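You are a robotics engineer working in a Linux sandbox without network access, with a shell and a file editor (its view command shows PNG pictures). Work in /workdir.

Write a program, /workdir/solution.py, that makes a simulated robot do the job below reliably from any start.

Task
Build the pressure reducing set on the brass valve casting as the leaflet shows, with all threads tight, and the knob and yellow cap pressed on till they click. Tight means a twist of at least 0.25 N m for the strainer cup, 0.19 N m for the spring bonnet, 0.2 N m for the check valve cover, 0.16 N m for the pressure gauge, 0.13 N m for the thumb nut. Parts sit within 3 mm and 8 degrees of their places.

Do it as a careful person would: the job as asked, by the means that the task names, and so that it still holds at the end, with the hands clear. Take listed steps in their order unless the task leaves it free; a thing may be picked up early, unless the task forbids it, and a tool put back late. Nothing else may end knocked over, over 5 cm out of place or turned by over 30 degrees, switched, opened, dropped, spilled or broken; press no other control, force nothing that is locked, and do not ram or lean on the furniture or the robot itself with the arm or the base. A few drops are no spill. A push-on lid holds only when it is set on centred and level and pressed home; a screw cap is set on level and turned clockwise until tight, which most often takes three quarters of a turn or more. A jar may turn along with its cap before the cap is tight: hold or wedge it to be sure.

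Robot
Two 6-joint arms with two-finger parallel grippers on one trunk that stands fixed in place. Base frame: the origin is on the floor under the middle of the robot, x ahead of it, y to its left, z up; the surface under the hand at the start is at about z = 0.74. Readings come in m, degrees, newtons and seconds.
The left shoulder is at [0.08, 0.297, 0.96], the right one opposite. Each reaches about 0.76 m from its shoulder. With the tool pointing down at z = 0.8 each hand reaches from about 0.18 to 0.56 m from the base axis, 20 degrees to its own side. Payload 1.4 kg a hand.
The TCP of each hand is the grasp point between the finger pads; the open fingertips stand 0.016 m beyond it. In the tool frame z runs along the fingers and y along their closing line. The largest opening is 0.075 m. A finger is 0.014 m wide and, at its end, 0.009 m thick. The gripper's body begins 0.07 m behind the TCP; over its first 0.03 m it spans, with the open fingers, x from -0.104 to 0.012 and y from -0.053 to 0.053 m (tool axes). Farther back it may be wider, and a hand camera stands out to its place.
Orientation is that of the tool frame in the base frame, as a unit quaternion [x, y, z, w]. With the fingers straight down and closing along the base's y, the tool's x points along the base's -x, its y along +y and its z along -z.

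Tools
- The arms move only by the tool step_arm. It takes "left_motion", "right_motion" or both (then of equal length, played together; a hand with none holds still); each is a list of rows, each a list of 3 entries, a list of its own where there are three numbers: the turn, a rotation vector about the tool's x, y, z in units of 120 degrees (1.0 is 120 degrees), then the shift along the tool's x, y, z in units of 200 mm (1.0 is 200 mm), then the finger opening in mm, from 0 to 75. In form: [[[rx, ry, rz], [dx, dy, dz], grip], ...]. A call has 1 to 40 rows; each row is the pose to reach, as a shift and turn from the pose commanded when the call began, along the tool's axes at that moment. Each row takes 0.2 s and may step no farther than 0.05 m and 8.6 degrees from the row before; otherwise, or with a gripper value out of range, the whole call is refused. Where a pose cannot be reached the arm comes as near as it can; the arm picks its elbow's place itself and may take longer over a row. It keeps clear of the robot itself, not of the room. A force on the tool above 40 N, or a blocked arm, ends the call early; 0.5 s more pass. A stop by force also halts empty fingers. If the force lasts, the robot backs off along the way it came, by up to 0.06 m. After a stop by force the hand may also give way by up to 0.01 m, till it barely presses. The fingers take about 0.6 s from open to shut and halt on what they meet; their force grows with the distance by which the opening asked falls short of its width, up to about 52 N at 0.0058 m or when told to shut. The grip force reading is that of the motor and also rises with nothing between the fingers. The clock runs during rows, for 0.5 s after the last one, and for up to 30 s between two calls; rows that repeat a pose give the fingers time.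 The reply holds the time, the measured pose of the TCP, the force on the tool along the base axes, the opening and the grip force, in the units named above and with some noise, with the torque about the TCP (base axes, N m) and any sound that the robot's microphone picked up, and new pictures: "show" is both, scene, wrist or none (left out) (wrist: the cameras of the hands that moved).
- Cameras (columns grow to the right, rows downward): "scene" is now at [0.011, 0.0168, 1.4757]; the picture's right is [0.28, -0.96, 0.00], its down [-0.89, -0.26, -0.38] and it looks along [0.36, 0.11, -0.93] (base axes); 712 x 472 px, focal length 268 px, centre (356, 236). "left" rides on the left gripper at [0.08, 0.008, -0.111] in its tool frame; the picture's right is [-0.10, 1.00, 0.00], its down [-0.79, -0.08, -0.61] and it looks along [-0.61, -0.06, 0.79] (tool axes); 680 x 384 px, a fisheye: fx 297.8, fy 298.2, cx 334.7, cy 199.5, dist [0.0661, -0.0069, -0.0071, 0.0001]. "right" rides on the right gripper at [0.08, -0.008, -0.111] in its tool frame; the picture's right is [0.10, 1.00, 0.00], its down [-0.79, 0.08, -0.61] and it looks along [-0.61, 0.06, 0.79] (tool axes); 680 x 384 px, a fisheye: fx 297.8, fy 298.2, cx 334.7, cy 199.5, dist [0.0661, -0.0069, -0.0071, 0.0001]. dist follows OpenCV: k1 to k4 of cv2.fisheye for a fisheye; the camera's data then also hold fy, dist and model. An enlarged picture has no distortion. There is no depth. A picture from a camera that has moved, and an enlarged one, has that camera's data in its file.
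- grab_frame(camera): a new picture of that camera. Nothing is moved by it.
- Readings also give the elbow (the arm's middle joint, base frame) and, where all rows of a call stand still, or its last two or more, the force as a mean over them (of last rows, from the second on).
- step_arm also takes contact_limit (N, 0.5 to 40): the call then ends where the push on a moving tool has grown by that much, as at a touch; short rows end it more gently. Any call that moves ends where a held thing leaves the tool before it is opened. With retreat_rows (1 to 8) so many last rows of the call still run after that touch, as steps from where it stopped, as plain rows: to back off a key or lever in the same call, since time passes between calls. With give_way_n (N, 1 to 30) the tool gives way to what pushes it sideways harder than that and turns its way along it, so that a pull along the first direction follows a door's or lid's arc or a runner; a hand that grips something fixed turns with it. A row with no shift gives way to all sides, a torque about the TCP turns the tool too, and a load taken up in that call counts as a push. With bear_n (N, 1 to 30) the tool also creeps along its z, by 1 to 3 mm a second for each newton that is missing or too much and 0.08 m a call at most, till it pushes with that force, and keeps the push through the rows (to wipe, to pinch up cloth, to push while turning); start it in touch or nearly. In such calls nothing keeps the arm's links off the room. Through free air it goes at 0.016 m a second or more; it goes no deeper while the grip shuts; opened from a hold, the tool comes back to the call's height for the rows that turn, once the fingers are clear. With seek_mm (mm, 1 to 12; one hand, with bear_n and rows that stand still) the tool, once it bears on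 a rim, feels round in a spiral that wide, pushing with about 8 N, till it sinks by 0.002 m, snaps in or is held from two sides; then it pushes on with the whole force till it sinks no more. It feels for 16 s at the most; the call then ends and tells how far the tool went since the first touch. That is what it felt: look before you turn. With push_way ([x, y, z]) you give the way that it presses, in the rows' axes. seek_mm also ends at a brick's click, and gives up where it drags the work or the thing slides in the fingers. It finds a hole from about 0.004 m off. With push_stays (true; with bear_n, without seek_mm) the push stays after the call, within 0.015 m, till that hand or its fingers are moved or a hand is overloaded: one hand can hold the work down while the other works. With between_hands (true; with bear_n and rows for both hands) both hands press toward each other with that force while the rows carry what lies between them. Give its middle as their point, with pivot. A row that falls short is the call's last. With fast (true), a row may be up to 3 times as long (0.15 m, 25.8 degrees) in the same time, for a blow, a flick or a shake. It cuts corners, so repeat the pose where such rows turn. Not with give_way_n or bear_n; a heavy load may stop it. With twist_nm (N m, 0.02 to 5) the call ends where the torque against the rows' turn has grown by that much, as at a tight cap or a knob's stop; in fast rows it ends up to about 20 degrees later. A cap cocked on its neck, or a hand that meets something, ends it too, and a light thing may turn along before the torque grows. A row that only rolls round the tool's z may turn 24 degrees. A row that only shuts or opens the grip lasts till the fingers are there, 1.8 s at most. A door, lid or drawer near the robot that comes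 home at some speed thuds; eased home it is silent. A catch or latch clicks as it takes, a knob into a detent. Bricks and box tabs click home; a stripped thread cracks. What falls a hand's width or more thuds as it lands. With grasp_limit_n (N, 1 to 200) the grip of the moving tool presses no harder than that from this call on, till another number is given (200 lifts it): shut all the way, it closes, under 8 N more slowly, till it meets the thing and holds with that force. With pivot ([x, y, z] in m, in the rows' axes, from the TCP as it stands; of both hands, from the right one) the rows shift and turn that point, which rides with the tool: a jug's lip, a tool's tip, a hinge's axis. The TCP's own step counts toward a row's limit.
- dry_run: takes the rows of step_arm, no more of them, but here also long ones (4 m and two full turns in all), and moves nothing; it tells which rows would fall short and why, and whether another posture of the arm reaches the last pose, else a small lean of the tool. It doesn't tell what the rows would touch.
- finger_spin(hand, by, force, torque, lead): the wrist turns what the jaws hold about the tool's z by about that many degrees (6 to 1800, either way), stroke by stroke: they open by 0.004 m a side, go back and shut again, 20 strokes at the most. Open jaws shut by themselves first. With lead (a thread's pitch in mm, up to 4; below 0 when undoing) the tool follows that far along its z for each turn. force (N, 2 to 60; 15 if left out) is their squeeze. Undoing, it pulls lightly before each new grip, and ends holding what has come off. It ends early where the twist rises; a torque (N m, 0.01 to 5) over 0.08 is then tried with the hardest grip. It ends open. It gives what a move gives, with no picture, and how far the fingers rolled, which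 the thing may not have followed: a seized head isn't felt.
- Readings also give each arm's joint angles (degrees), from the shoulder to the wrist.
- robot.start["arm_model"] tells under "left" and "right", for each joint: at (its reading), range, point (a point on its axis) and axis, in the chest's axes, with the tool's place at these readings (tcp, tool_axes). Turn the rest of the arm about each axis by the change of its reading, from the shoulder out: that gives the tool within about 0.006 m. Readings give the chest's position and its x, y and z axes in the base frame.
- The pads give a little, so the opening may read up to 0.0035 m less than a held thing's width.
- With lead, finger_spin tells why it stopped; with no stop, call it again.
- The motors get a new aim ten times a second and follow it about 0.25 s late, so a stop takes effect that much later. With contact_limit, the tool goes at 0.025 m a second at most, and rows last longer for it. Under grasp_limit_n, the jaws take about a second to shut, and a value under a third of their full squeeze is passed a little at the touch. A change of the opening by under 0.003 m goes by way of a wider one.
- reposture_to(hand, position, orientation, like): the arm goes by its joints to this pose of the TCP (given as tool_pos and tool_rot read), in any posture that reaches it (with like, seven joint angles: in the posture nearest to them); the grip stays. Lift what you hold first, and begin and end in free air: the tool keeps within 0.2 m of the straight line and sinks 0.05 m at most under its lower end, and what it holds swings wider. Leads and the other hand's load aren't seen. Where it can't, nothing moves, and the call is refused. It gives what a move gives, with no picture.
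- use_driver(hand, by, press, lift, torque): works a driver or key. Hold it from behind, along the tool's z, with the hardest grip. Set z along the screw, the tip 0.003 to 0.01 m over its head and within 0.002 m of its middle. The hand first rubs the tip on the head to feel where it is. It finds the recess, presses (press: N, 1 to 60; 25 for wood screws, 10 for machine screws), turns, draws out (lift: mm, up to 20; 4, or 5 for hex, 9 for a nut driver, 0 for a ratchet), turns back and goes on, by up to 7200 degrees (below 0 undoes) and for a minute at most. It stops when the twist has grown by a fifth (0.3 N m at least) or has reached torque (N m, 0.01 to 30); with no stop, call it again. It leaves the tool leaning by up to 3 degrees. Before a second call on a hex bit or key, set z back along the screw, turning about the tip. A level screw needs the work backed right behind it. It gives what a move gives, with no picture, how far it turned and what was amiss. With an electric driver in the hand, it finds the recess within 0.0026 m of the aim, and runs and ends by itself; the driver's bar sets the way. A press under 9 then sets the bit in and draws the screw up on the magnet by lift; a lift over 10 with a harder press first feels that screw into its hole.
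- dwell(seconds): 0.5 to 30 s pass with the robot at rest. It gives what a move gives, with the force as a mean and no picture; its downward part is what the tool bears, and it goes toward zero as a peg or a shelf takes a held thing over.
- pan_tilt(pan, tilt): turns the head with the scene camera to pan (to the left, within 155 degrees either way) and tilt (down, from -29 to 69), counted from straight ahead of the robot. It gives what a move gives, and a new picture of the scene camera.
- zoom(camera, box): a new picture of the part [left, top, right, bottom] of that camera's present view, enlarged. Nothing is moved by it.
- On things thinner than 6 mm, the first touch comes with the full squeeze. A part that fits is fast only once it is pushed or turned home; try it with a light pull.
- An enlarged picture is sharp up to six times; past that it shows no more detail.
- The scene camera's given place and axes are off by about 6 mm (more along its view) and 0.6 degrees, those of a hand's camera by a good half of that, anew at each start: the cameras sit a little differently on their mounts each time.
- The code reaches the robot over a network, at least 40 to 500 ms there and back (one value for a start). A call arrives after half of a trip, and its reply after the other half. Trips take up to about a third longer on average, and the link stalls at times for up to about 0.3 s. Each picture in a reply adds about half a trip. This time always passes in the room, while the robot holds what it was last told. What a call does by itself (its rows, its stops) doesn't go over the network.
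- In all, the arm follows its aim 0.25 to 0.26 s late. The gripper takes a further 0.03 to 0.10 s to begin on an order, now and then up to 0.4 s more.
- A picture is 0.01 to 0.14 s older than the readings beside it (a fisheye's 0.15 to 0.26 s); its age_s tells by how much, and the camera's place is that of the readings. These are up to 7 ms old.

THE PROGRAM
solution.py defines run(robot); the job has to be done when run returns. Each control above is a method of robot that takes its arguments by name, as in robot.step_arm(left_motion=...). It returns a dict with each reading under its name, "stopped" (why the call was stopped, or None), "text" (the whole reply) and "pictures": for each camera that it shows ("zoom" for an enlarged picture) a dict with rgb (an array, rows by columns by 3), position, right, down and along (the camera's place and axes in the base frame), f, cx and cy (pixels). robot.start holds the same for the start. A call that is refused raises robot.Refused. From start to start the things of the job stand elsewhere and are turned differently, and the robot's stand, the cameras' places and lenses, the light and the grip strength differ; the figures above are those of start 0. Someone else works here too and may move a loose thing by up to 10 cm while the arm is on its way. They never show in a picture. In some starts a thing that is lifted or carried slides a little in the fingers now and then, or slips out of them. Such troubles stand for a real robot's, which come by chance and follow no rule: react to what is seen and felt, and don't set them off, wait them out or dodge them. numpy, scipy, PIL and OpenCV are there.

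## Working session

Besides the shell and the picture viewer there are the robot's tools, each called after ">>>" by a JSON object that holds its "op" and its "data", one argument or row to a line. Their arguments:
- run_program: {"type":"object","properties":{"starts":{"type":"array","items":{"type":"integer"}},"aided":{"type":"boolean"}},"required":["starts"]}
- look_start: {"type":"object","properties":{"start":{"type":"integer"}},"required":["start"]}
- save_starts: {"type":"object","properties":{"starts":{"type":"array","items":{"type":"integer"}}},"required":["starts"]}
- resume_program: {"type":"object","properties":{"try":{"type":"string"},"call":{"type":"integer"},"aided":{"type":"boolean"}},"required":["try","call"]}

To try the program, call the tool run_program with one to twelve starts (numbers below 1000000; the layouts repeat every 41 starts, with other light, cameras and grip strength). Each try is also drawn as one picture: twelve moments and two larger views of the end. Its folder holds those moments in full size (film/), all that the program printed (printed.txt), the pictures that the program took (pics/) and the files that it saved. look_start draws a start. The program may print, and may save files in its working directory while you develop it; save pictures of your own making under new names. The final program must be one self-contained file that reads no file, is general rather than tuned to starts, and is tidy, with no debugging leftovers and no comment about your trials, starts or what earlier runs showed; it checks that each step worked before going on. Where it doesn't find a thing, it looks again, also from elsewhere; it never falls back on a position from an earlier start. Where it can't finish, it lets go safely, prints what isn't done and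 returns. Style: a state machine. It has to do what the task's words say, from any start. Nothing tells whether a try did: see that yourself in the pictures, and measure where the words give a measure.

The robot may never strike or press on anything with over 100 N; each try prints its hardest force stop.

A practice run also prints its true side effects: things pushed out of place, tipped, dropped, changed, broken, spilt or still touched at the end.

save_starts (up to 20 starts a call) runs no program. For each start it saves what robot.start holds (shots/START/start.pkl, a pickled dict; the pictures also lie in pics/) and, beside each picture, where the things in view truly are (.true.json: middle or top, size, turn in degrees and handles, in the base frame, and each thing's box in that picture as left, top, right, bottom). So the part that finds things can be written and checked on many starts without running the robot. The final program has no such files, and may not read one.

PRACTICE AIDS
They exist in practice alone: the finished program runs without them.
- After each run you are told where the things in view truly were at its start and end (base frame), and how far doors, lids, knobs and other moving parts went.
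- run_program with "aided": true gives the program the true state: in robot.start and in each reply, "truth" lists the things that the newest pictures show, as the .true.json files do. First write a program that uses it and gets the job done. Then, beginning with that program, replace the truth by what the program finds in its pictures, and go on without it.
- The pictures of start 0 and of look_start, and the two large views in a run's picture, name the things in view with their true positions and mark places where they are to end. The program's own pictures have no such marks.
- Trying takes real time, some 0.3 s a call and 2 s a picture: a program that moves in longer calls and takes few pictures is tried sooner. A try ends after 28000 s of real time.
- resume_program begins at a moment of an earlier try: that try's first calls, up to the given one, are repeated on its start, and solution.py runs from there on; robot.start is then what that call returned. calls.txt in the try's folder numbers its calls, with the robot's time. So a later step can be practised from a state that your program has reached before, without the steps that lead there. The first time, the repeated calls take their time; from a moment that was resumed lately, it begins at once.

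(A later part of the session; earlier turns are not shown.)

```bash
cd /workdir && cat src/g_plan.py src/j_scene.py
```

```text
# ---------------------------------------------------------------- room for the gripper

FINGER_BULK = np.array([(-62, -94, 30), (-50, -94, 30), (-36, -58, 23), (-5, -26, 9.5), (16.5, -6.5, 8)])
FINGER_FRONT = 6.5


def box_outline(low, high, spacing):
    return Block(low, high, BLACK).skin(spacing * MM)[0]


HAND_BULK = np.concatenate([box_outline((-107, -56, -102), (15, 56, -60), 7),
                            box_outline((-80, -36, -180), (-8, 36, -102), 9),
                            box_outline((15, -26, -140), (100, 26, -103), 8)])


@lru_cache(maxsize=64)
def gripper_cloud(shut, opened):
    """Points in the tool frame that cover the gripper while it shuts; the openings are in mm."""
    points = []
    for z in np.r_[16.5:-8:-2.5, -10:-62:-6]:
        back, thick = (np.interp(z, FINGER_BULK[:, 0], FINGER_BULK[:, k]) for k in (1, 2))
        spacing, inner, outer = 3 if z > -8 else 7, shut / 2, opened / 2 + thick
        xs, ys = (np.linspace(a, b, int((b - a) / spacing) + 2) for a, b in ((back, FINGER_FRONT), (inner, outer)))
        points += [(x, side * y, z) for x in xs for y in ys for side in (-1, 1)
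                   if z > 16 or x in (back, FINGER_FRONT) or y in (inner, outer)]
    return np.r_[np.array(points) * MM, HAND_BULK]


def placed(cloud, p, R):
    """A cloud of points at each of several poses."""
    return p[..., None, :] + cloud @ np.swapaxes(R, -1, -2)


def above(p, R, by):
    """A point so far above the tool's; close to the robot's body it lies farther out, along the pads."""
    return p + UP * by + (AHEAD - R[:, 1] * R[0, 1]) * np.clip(0.2 - p[0], 0, 0.4 * max(by, 0))


def cells_of(points):
    cells = np.rint((points[..., :2] - MAP_ORIGIN) / MM).astype(np.int32)
    return np.clip(cells[..., 0], 0, MAP_SHAPE[0] - 1), np.clip(cells[..., 1], 0, MAP_SHAPE[1] - 1)


class Terrain:
    """The heights of everything on the bench; the gripper always comes from above."""

    MARGINS = np.array([1.5, 3, 6, 10]) * MM

    def __init__(self, floor, solids):
        self.floor, self.things, self.levels = floor, np.zeros(MAP_SHAPE, np.float32), {}
        for solid in solids:
            points = solid.skin(1.5 * MM)[0]
            np.maximum.at(self.things, cells_of(points), points[:, 2].astype(np.float32))

    def overlap(self, points, margin):
        """How far each cloud of points would have to rise to keep a margin from things."""
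        if margin not in self.levels:
            reach = int(margin / MM + 0.6)
            level = np.maximum(self.floor, self.things + np.float32(0.7 * margin))
            level = cv2.dilate(level, np.ones((2 * round(0.42 * reach) + 1,) * 2, np.uint8))
            self.levels[margin] = cv2.dilate(level, cv2.getStructuringElement(cv2.MORPH_CROSS, (3, 3)),
                                             iterations=reach - round(0.42 * reach))
        return np.max(self.levels[margin][cells_of(points)] - points[..., 2], -1)

    def crowding(self, points):
        """The cost of a cloud's nearness to things; endless where it would touch them."""
        cost = np.inf
        for margin, lower in zip(self.MARGINS, (6, 2.5, 0.6, 0)):
            if self.overlap(points, margin) > 0.6 * MM:
                break
            cost = lower
        return cost


def best_first(nodes, limit=40.0):
    """Yields options by rising cost from (cost, node) pairs.

    A node that can be called is only worked out when its turn comes; it gives more such pairs,
    whose costs add to its own.
    """
    heap, count, spent = [], itertools.count(), 0.0
    while True:
        for cost, node in nodes:
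            if spent + cost < limit:
                heapq.heappush(heap, (spent + cost, next(count), node))
        if not heap:
            return
        spent, _, node = heapq.heappop(heap)
        nodes = node() if callable(node) else ()
        if not callable(node):
            node.cost = spent
            yield node


LEAN_LIMITS = (-48 * DEG, 36 * DEG)


def tool_turn(yaw, lean=0.0):
    """The tool pointing down; a lean below zero lowers its camera side."""
    return rot_z(yaw) @ rot([0, lean, 0]) @ DOWN


def pinched(kind, lean, point, depth):
    """A part's skin in the tool frame, with this point of it between the pads at this depth from the fingertips."""
    return (kind.points - point) @ tool_turn(0, lean) + UP * (FINGERTIP - depth)


def pad_contact(kind, lean, point, depth):
    """The width at which the pads meet a part, and the length along which they touch it."""
    local = pinched(kind, lean, point, depth)
    back = np.interp(local[:, 2] / MM, FINGER_BULK[:, 0], FINGER_BULK[:, 1]) * MM
    between = kind.points[(local[:, 2] < FINGERTIP) & (local[:, 0] < 5.4 * MM) & (local[:, 0] > back)]
    if not len(between):
        return 0.0, 0.0
    half = np.abs(between[:, 1]).max()
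    touched = between[np.abs(between[:, 1]) > half - 0.3 * MM]
    if kind.round:
        touched = touched[np.abs(touched[:, 0]) < 2 * MM]
    return 2 * half, np.ptp(touched[:, 2]) if len(touched) else 0.0


@lru_cache(maxsize=None)
def pinches(kind, lean, final):
    """Ways to hold a part with the tool leaning against its axis: (cost, point, depth, width)."""
    if not kind.round:
        depth = (4 - 5 * abs(np.sin(lean)) * final) * MM
        options = [(np.array([x, 0, 5]) * MM, depth, cost) for x, cost in ((30, 0), (0, 9 if final else 1))]
    elif final:
        options = [(UP * (kind.tip + 2 * MM), 2 * MM, 0)]
    else:
        options = [(UP * h, depth, abs(h - kind.height / 2) / (20 * MM))
                   for h in np.arange(2 * MM, kind.height, 2 * MM) for depth in np.array([2, 5, 9]) * MM]
    found = []
    for point, depth, cost in options:
        width, length = pad_contact(kind, lean, point, depth)
        if not final:
            near = [pad_contact(kind, lean, point + UP * along * MM, depth + deeper * MM)[0]
                    for along, deeper in ((-3, 0), (3, 0), (0, 2))]
            cost += 3 * np.exp(-length / (5 * MM)) + 3 * (np.ptp([width, *near]) > 2 * MM)
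        if final or length > 1.5 * MM:
            found.append((cost + 0.5 * (depth < 3 * MM), point, depth, width))
    kept, tips = [], []
    for cost, point, depth, width in sorted(found, key=lambda option: option[0]):
        tip = point + depth * tool_turn(0, lean)[:, 2]
        if (all(norm(point - other[1]) > min(5 * MM, kind.height / 5) or depth != other[2] for other in kept)
                and all(norm(tip - other) > 1.5 * MM for other in tips)):
            kept.append((cost, point, depth, width))
            tips.append(tip)
    return kept[:12]


def lean_of(held):
    """The tool's lean against the axis of a part that is given in the tool's frame."""
    return np.arctan2(held.axis[0], -held.axis[2])


def fitting_holds(kind, leans=(0, 10, -10, 20, -20)):
    """The ways to hold a part for fitting: their costs, and the part in the tool's frame."""
    holds = []
    for yaw, lean in [(0, 0)] if kind.round else itertools.product((0, 180), leans):
        R, (_, point, depth, _) = tool_turn(yaw * DEG, lean * DEG), pinches(kind, lean * DEG, True)[0]
        hold = Solid(kind.shape).relative(point - R[:, 2] * (FINGERTIP - depth), R)
        holds.append((yaw / 60 + abs(lean) / 3, hold))
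    return holds


def fitting_width(kind):
    return round(pinches(kind, 0.0, True)[0][3] / MM)


class Stance:
    """A hand's pose in taking or leaving a part, with the openings in mm."""

    def __init__(self, arm, p, R, width, opening, lean=0.0):
        self.arm, self.p, self.R, self.width, self.opening, self.lean = arm, p, R, width, opening, lean
        self.cost = 0.0


def strain(arm, p, R):
    """The cost of poses near the end of an arm's reach, or with the wrist rolled far."""
    q = inverse(arm.hand, p, R) - arm.model.x[:6]
    room = joint_room(q)
    return np.where(room > 0.7 * DEG, 3 * np.exp(-np.abs(room) / (4 * DEG)) + 0.3 * np.abs(q[..., 5]), np.inf)


def pitch_of(R):
    return np.arctan2(R[..., 2, 0], -R[..., 2, 2])


def blocked_view(terrain, arm, p, R, target):
    """Whether something stands between the hand's camera and a point."""
    eye = p + R @ arm.mount_p
    sight = target + (eye - target)[..., None, :] * np.linspace(0.1, 0.9, 24)[:, None]
    return terrain.overlap(sight, 6 * MM) > 0


class GraspSearch:
    """The ways to take one part where it lies."""

    def __init__(self, kind, part, terrain):
        self.kind, self.part, self.terrain = kind, part, terrain
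        self.own = Terrain(np.float32(0), [part])

    def at_lean(self, arms, lean, later=None):
        """Grasps with the tool at this lean against the part's axis.

        later is the tool's pitch when it puts the part down; without one, the grasps are for fitting.
        """
        R = self.part.R @ np.array([tool_turn(turn, lean) for turn in
                                    np.arange(0, 360, 7.5 if self.kind.round else 180) * DEG])
        pitch = pitch_of(R)
        sound = (np.abs(R[:, 2, 1]) < 0.3) & (pitch > LEAN_LIMITS[0] - 3 * DEG) & (pitch < LEAN_LIMITS[1] + 3 * DEG)
        R, tilt = R[sound], np.abs(pitch[sound]) / (30 * DEG) + 5 * np.abs(R[sound, 2, 1])
        for cost, point, depth, width in pinches(self.kind, lean, later is None) if sound.any() else ():
            if later is not None:
                lowest = [np.min(cloud @ tool_turn(0, later)[2]) for cloud in
                          (pinched(self.kind, lean, point, depth), gripper_cloud(0, 0))]
                cost += max(lowest[0] - lowest[1] - MM, 0) / MM
            p = self.part.at(point) - R[:, :, 2] * (FINGERTIP - depth)
            for arm in arms:
                costs = cost + tilt + strain(arm, p, R)
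                costs += 2 * blocked_view(self.terrain, arm, p + UP * 0.04, R, self.part.middle + UP * 5 * MM)
                for k in np.flatnonzero(np.isfinite(costs)):
                    yield costs[k], partial(self.openings, arm, p[k], R[k], round(width / MM), lean)

    def openings(self, arm, p, R, width, lean):
        for opening in {min(w, 74) for w in (width + 8, width + 16, max(width + 8, round(self.kind.diameter / MM) + 14))}:
            cost = self.terrain.crowding(placed(gripper_cloud(width, opening), p, R))
            if np.isfinite(cost):
                cost += self.own.crowding(placed(gripper_cloud(opening, opening), p, R)) / 2
                yield cost + opening * 1e-3, Stance(arm, p, R, width, opening, lean)

    def for_fitting(self, arm, hold):
        """Grasps, the best first, that give this hold of the part."""
        grasps = best_first(self.at_lean([arm], round(lean_of(hold), 3)), 7)
        return (grasp for grasp in grasps if self.kind.round or (grasp.R @ hold.R)[:, 0] @ self.part.R[:, 0] > 0)

    def for_turning(self, arms, lie):
        """Grasps, the best first, from which the part can be put down in this one of its lies."""
        nodes, (tilt, slack) = [], self.kind.lies[lie]
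        for lean in np.arange(-180, 180, 6) * DEG:
            pitch, rest = rest_pitch(self.kind, lean, tilt)
            if rest <= slack + 0.1 * DEG:
                nodes.append((rest / (4 * DEG) + abs(pitch) / (12 * DEG), partial(self.at_lean, arms, lean, pitch)))
        if self.kind.round and max(abs(np.cos(tilt)), abs(self.part.axis[2])) < 0.3 and self.kind.height < 66 * MM:
            nodes.append((12, partial(self.by_ends, arms)))
        return best_first(nodes, 30)

    def by_ends(self, arms):
        """Grasps of a round part on its side, with a finger at each end."""
        part, width = self.part, round(self.kind.height / MM)
        for side, pitch, aside in itertools.product((-1, 1), np.radians([0, 15, -15, 30, -30]), (0, 3 * MM)):
            R = tool_turn(azimuth(part.axis) + side * np.pi / 2, pitch)
            R = rot_between(R[:, 1], -side * part.axis) @ R
            p = part.middle - R[:, 2] * (FINGERTIP - 0.2 * self.kind.diameter) - R[:, 0] * aside
            for arm in arms:
                yield (abs(pitch) / (15 * DEG) + aside / (2 * MM) + strain(arm, p, R),
                       partial(self.openings, arm, p, R, width, np.pi / 2))


def rest_pitch(kind, lean, tilt):
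    """The tool's pitch for putting down, to rest at this tilt, a part held at this lean; and how far it then tips."""
    wishes = wrap(lean + np.array([-1, 1]) * tilt)
    pitches = np.clip(wishes, LEAN_LIMITS[0], LEAN_LIMITS[1] + 6 * DEG * kind.top_heavy)
    best = np.argmin(np.abs(wishes - pitches) + 0.01 * np.abs(pitches))
    return pitches[best], abs(wishes[best] - pitches[best])


def places(kind, arm, held, width, lie, terrain, spots, afterwards=lambda p, R: 0):
    """The ways to put down what a hand holds; afterwards gives the cost of the part's resting poses."""
    pitch = 0 if abs(held.axis[1]) > 0.7 else rest_pitch(kind, lean_of(held), kind.lies[lie][0])[0]
    R = np.array([tool_turn(yaw, pitch) for yaw in np.arange(0, 360, 15) * DEG])
    cloud = np.r_[gripper_cloud(round(width), min(round(width) + 12, 75)), held.skin(3 * MM)[0]]

    def crowding(p, R):
        yield 2 * terrain.crowding(placed(cloud, p, R)), Stance(arm, p, R, width, min(width + 12, OPEN))

    for cost, spot in spots[arm.hand]:
        p = spot - (R @ held.middle) * [1, 1, 0] - UP * np.min(cloud @ R[0, 2])
        for k, total in enumerate(cost + strain(arm, p, R) + afterwards(p + R @ held.p, R @ held.R)):
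            yield total, partial(crowding, p[k], R[k])


# ---------------------------------------------------------------- where things are

PLAN_STEP = 0.7 * MM
NEAR_BODY = 0.33
YAW_STEP = 5 * DEG


class Scene:
    """What is known of the things on the bench."""

    def __init__(self, rig):
        self.rig, self.board, grid = rig, rig.board, rig.mat.grid
        frame = self.board.centre, rot_z(self.board.yaw)
        self.sockets = {name: part.carried(*frame) for name, part in SOCKETS.items()}
        self.loose = dict(self.sockets)
        self.pegs = [peg.carried(*frame) for peg in PEGS]
        self.fitted, self.reserved, self.ruled_out, self.used = [], [], [], []
        self.casting = self.leaflet = None
        sideways = in_strips(self.board.to_local, grid)[..., 1]
        outside = in_strips(self.board.outside, grid)
        self.floor = np.where((sideways < WORK_AREA[1]) | (sideways > WORK_AREA[2]), TABLE_Z + 0.09,
                              np.where(outside < 0, BOARD_Z, TABLE_Z)).astype(np.float32)
        self.floor[in_strips(BODY.distance, grid) < 0] = BODY.shape.corners[:, 2].max()
        on_mat = cv2.morphologyEx((rig.mat.weight > 0).astype(np.uint8), cv2.MORPH_CLOSE, np.ones((9, 9))) > 0
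        self.flat = (outside < -3 * MM) | ((outside > 3 * MM) & on_mat & (in_strips(self.board.in_work_area, grid) > 0))

    def built(self, names=None):
        """The fitted parts, or those named, in their places on the casting."""
        return [KINDS[name].seated.carried(self.casting.p, self.casting.R) for name in self.fitted
                if names is None or name in names]

    def assembled(self):
        return Solid(assembly(*self.fitted), self.casting.p, self.casting.R)

    def solids(self, without=None):
        pegs = self.pegs
        if without in self.loose and KINDS[without].round:
            pegs = [peg for peg in pegs if norm((peg.middle - self.loose[without].p)[:2]) > 4 * MM]
        return [self.casting, *self.built(), *pegs, *[p for name, p in self.loose.items() if name != without]]

    def terrain(self, without=None):
        return Terrain(self.floor, self.solids(without) + self.reserved)

    def missing(self):
        return [kind for name, kind in KINDS.items() if name not in self.loose and name not in self.fitted]

    def socketed(self, name, part, eye):
        """A part as it was seen; one that is upright at its own rest lies on that, not on the board."""
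        if name not in self.sockets or part.axis[2] < 0.99:
            return part
        sight, socket = eye - part.middle, self.sockets[name]
        raised = Solid(part.shape, part.p + sight / sight[2] * (socket.p[2] - part.p[2]), part.R)
        return raised if norm(raised.middle - socket.middle) < 15 * MM else part

    # ---- looking with the head

    def survey(self, wide, tiles):
        """Finds everything anew; a part that is still where it was is taken first."""
        middle = self.board.centre[1]
        evidence = Evidence(plan_view(wide, tiles, np.array([0.19, middle - 0.65, 0]),
                                      np.array([0.80, middle + 0.34, 0]), TABLE_Z, PLAN_STEP), self.board)
        if not self.leaflet:
            self.add_leaflet(evidence.find_leaflet())
        if self.leaflet:
            evidence.claim(self.leaflet)
        evidence.blank(in_strips(self.board.to_local, evidence.ground)[..., 0] > 0.33)
        fits = [evidence.follow(self.assembled(), 24)] if self.casting else []
        if not fits or fits[0].quality < 0.3:
            fits.append(evidence.find_casting(assembly(*self.fitted)))
        seen = max(fits, key=lambda seen: seen.score)
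        if seen.quality < 0.15:
            raise Trouble("the casting was not found")
        near = [tile for tile in tiles if tile.shows(tile.project(seen.solid.skin(6 * MM)[0])).any()]
        found = refine(seen.solid, near, [0.003, 0.003, 0], [0, 0, 0.02], (3, 2, 1, 0.6))[0]
        self.casting = Solid(CASTING, found.p, found.R)
        evidence.claim(found)
        for name, part in list(self.loose.items()):
            seen = evidence.confirm(part)
            if seen.quality > 0.25 or seen.shown < 0.4:
                evidence.claim(part)
            else:
                del self.loose[name]
        for solid in self.pegs + self.ruled_out:
            evidence.claim(solid)
        self.add_found(evidence, 0.22)

    def add_found(self, evidence, least):
        for name, seen in evidence.find(self.missing(), least).items():
            self.loose[name] = self.socketed(name, seen.solid, evidence.view.p)

    def add_leaflet(self, leaflet):
        if leaflet:
            self.leaflet, local = leaflet, in_strips(leaflet.local, self.rig.mat.grid)
            under = (local[..., 0] > -4 * MM) & (np.abs(local[..., 1]) < 0.218)
            self.floor[under] = TABLE_Z + np.clip(2.2 * local[under, 0] + 0.015, 0, 0.275)

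    # ---- looking with a hand

    def evidence(self, arm, wide, view, point, span, known):
        """What a hand's pictures show round a point, less the robot and the known things."""
        evidence = Evidence(plan_view(wide, [view], point - span, point + span, point[2], PLAN_STEP), self.board)
        robot = [*fingers_at(*arm.pose, arm.width), Solid(PALM, *arm.pose), BODY]
        for solid in robot + [solid for solid in known if solid and norm(solid.middle - point) < solid.size + 2 * span]:
            evidence.claim(solid)
        return evidence

    def look_at(self, arm, kind):
        """Finds a loose part exactly, with the hand above where it is thought to be; None if it is not seen."""
        part, known = self.loose[kind.name], self.solids(kind.name)
        wide = self.rig.hand_view(arm.hand)[0]
        view = self.rig.hand_zoom(arm.hand, part.middle, part.size + 12 * MM)
        edges = part.edges(view.p, 2 * MM)[0]
        before = [solid for solid in known if solid.hides(edges, view.p).mean() > 0.06]
        evidence = self.evidence(arm, wide, view, part.middle, 0.14, [self.leaflet, *before])
        seen = evidence.confirm(part, 6)
        on_peg = kind.name in SOCKETS and part.axis[2] > 0.99 and part.p[2] > BOARD_Z + 4 * MM
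        if seen.quality < 0.25 or not on_peg:
            other = evidence.search(kind, evidence.view.project(seen.solid.middle), 8)
            seen = other if other.score > seen.score + 0.1 * abs(seen.score) else seen
        if seen.quality < 0.2 and seen.outline < 0.35:
            for solid in known:
                evidence.claim(solid)
            seen = evidence.find([kind], 0.35).get(kind.name, seen if seen.quality > 0.12 else None)
        if not seen or seen.shown < 0.35:
            return None
        level, fits = kind.round and abs(seen.solid.axis[2]) > 0.999, []
        for end, trust in evidence.either_end(kind, seen):
            solid, share = refine(self.socketed(kind.name, end.solid, view.p), [view], [0.003, 0.003, 0.0002],
                                  0 if level else [0.02, 0.02, 0.05], (2, 1.5, 1, 0.6),
                                  fingers_at(*arm.pose, arm.width) + before)
            fits.append((trust * end.score * share, solid))
        self.loose[kind.name] = max(fits, key=lambda fit: fit[0])[1]
        return self.loose[kind.name]

    def look_round(self, arm, point):
        """Looks for the missing parts near a point."""
        wide = self.rig.hand_view(arm.hand)[0]
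        view = self.rig.hand_zoom(arm.hand, point, 0.1)
        self.add_found(self.evidence(arm, wide, view, point, 0.13, [self.leaflet, *self.solids()]), 0.4)

    def look_at_casting(self, arm, wide, point, others):
        """Finds the casting exactly, with the hand above a point of it; gives the picture."""
        view = self.rig.hand_zoom(arm.hand, point, 0.07)
        others = others + fingers_at(*arm.pose, arm.width)

        def fit(casting):
            built = [KINDS[name].seated.carried(casting.p, casting.R) for name in self.fitted]
            return refine(casting, [view], [0.003, 0.003, 0.0002], [0, 0, 0.02], (3, 2, 1, 0.6, 0.4), others + built)

        casting, share = fit(self.casting)
        if share < 0.45:
            found = self.evidence(arm, wide, view, point, 0.2, others).follow(self.assembled(), 18).solid
            casting, share, was = *max(fit(Solid(CASTING, found.p, found.R)), (casting, share), key=lambda pair: pair[1]), 0
            while was + 0.03 < share < 0.55:
                starts = [casting.turned(point + casting.R[:, 0] * along, rot_z(turn * DEG))
                          for along in (-0.06, 0.06) for turn in (-2.5, 2.5)]
                casting, share, was = *max(*map(fit, starts), (casting, share), key=lambda pair: pair[1]), share
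        if share < 0.22:
            raise Trouble("the casting is not where it was seen")
        self.casting = casting
        return view

    # ---- room on the bench

    def free_spots(self, terrain):
        """For each hand, the best places to put a part down: (cost, point)."""
        level, free = (cv2.distanceTransform(mask.astype(np.uint8), cv2.DIST_L2, 3)[::8, ::8].ravel() * MM
                       for mask in (self.flat, ~grow(terrain.things > 0, 3) & (self.floor < BOARD_Z + MM)))
        points = np.c_[self.rig.mat.grid[::8, ::8, :2].reshape(-1, 2), self.floor[::8, ::8].ravel()]
        cost = (np.interp(level, [0.012, 0.025, 0.04], [30, 3, 0]) + np.interp(free, [0.025, 0.045, 0.08], [30, 3, 0])
                + np.interp(points[:, 0], [0.2, 0.3, 0.4], [6, 2, 0]))
        cost += sum(4.0 * (norm(points - point) < 0.035) for point in self.used)
        reach = {hand: norm((points - base_of(hand))[:, :2]) for hand in SIDE}
        cost += np.interp(reach["right"], [0.44, 0.48, 0.52], [0, 2, 12])
        spots = {}
        for hand in SIDE:
            total = cost + np.interp(reach[hand], [0.2, 0.26, 0.43, 0.48, 0.53], [30, 0, 0, 2, 30])
            spots[hand] = []
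            while len(spots[hand]) < 8 and total.min() < 25:
                best = points[total.argmin()]
                spots[hand].append((total.min(), best))
                total = np.where(norm(points - best) < 0.035, np.inf, total)
        return spots

    def settled(self, kind, part, lie):
        """Where a part that is let go comes to rest, in this one of its lies."""
        tilt = kind.lies[lie][0]
        R = rot_between(part.axis, np.cos(tilt) * UP + np.sin(tilt) * heading(azimuth(part.axis))) @ part.R
        rested = Solid(kind.shape, part.middle - R @ part.local(part.middle), R)
        rested.p[2] += self.floor[cells_of(rested.middle)] - rested.skin(1.5 * MM)[0][:, 2].min()
        return rested

    def in_the_way(self, shift, margin=0.012):
        """The loose parts on the mat that the casting would come near if it slid this far."""
        skins = {name: part.skin(4 * MM)[0] for name, part in self.loose.items()
                 if norm(part.middle - self.casting.middle) < 0.3}
        return [name for name, skin in skins.items() if skin[:, 2].min() < BOARD_Z - 4 * MM
                and self.casting.distance(skin - np.outer([0.5, 1.1], shift)[:, None]).min() < margin]

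    def casting_shift(self):
        """How the casting is to slide so that the right hand works well at all its ports; None if it need not."""
        ports = self.casting.at(np.outer(list(PORTS.values()), [MM, 0, 0]))
        skin, bench = self.casting.skin(6 * MM)[0] + UP * MM, Terrain(self.floor, [])
        feet, lever = skin[skin[:, 2] < TABLE_Z + 2 * MM], KINDS["stop lever"]
        turns = [(self.casting.R @ rot_z(np.pi) @ hold.R.T, hold.p) for _, hold in fitting_holds(lever, [0])]

        def awkward(shift):
            reach = norm((ports + shift - base_of("right"))[:, :2])
            stem = self.casting.at([lever.port, 0, lever.mouth]) + shift
            return (np.max(np.interp(reach, [0.2, 0.25, 0.46, 0.49, 0.6], [6, 0, 0, 2, 35])
                           + np.interp((ports + shift)[:, 0], [0.22, 0.31], [7, 0]))
                    + min(20, *[strain(self.rig.arms["right"], stem - R @ p, R) for R, p in turns]))

        best, least = None, awkward(np.zeros(3)) - 2
        for way, length in itertools.product(range(0, 360, 15), np.arange(0.025, 0.1, 0.01)):
            shift = heading(way * DEG) * length
            cost = awkward(shift) + length / 0.04
            if cost < least and bench.overlap(skin + shift, 6 * MM) < 0 and self.board.in_work_area(feet + shift).all():
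                cost += 1.5 * len(self.in_the_way(shift))
                best, least = (shift, cost) if cost < least else (best, least)
        return best


class Site:
    """A part's place on the casting, and the room that the right hand has there."""

    def __init__(self, scene, kind):
        self.scene, self.kind, self.arm = scene, kind, scene.rig.arms["right"]
        stack = [name for name in scene.fitted if KINDS[name].port == kind.port and name != kind.name]
        self.top = max([kind.mouth] + [KINDS[name].seat + KINDS[name].height for name in stack])
        pieces = [piece for piece, local in zip(scene.casting.pieces(), CASTING.pieces)
                  if abs(local.middle[0] - kind.port) > 4 * MM or local.size > 0.1]
        self.around = Terrain(scene.floor, [*pieces, *scene.built([name for name in KINDS if KINDS[name].port != kind.port]),
                                            *[part for name, part in scene.loose.items() if name != kind.name]])

    def at(self, z):
        return self.scene.casting.at([self.kind.port, 0, z])

    def part(self, z):
        """The part in its place with its foot at this height; a lever points away from the other ports."""
        return Solid(self.kind.shape, self.at(z), self.scene.casting.R @ rot_z(np.pi))

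    def turn_for(self, held, yaw):
        """The tool's turn that stands the held part upright, and a lever along the casting."""
        R = tool_turn(yaw)
        R = rot_between(R @ held.axis, UP) @ R
        if self.kind.round:
            return R
        return rot_z(azimuth(self.part(0).R[:, 0]) - azimuth(R @ held.R[:, 0])) @ R

    def best_hold(self):
        holds, width = fitting_holds(self.kind), fitting_width(self.kind)
        return min(holds, key=lambda option: self.kind.round or option[0] + self.plan(option[1], width)[0])[1]

    def room(self, p, R, width):
        """The cost of the tool's poses, for want of reach or room."""
        room, cloud = strain(self.arm, p, R), gripper_cloud(round(width), round(width) + 8)
        for k in np.flatnonzero(np.isfinite(room)):
            reached = room[k] < 1 or self.arm.reaches(p[k], R[k], DEG)
            room[k] += self.around.crowding(placed(cloud, p[k], R[k])) if reached else np.inf
        if self.at(0)[0] < NEAR_BODY + 0.03 and np.isfinite(room).any():
            q = inverse("right", p, R) - self.arm.model.x[:6]
            order = np.flatnonzero(np.isfinite(room))
            order = order[np.argsort(q[order, 5])]
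            room[order[np.repeat(grow(self.arm.blocked(q[order[::2]])[None], 3)[0], 2)[:len(order)]]] = np.inf
        return room

    def plan(self, held, width):
        """Gives the cost and yaw of the best stance, and how far the tool can turn from there, on and back."""
        kind, arm = self.kind, self.arm
        yaws = np.arange(-np.pi, np.pi, YAW_STEP) if kind.round else np.zeros(1)
        R = np.array([self.turn_for(held, yaw) for yaw in yaws])
        p = self.at(kind.seat if kind.fix else kind.start) - R @ held.p
        room = self.room(p, R, width)
        cost = room + np.minimum(strain(arm, p + UP * (self.top - kind.start + 0.01), R), 8)
        cost += 3 * blocked_view(self.around, arm, p + UP * 0.03, R, self.at(kind.mouth + 4 * MM))
        free = room < max(4.5, room.min() + 2)
        back, on = (np.array([np.argmin(np.r_[free[(k + way * np.arange(1, 46)) % len(yaws)], False])
                              for k in range(len(yaws))]) for way in (1, -1))
        if kind.fix == "screw":
            cost += np.where(back + on < 5, np.inf, 40 / (back + on + 1) + 3 * np.exp(-on / 12))
        best = cost.argmin()
        return cost[best], yaws[best], -on[best] * YAW_STEP, back[best] * YAW_STEP
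```

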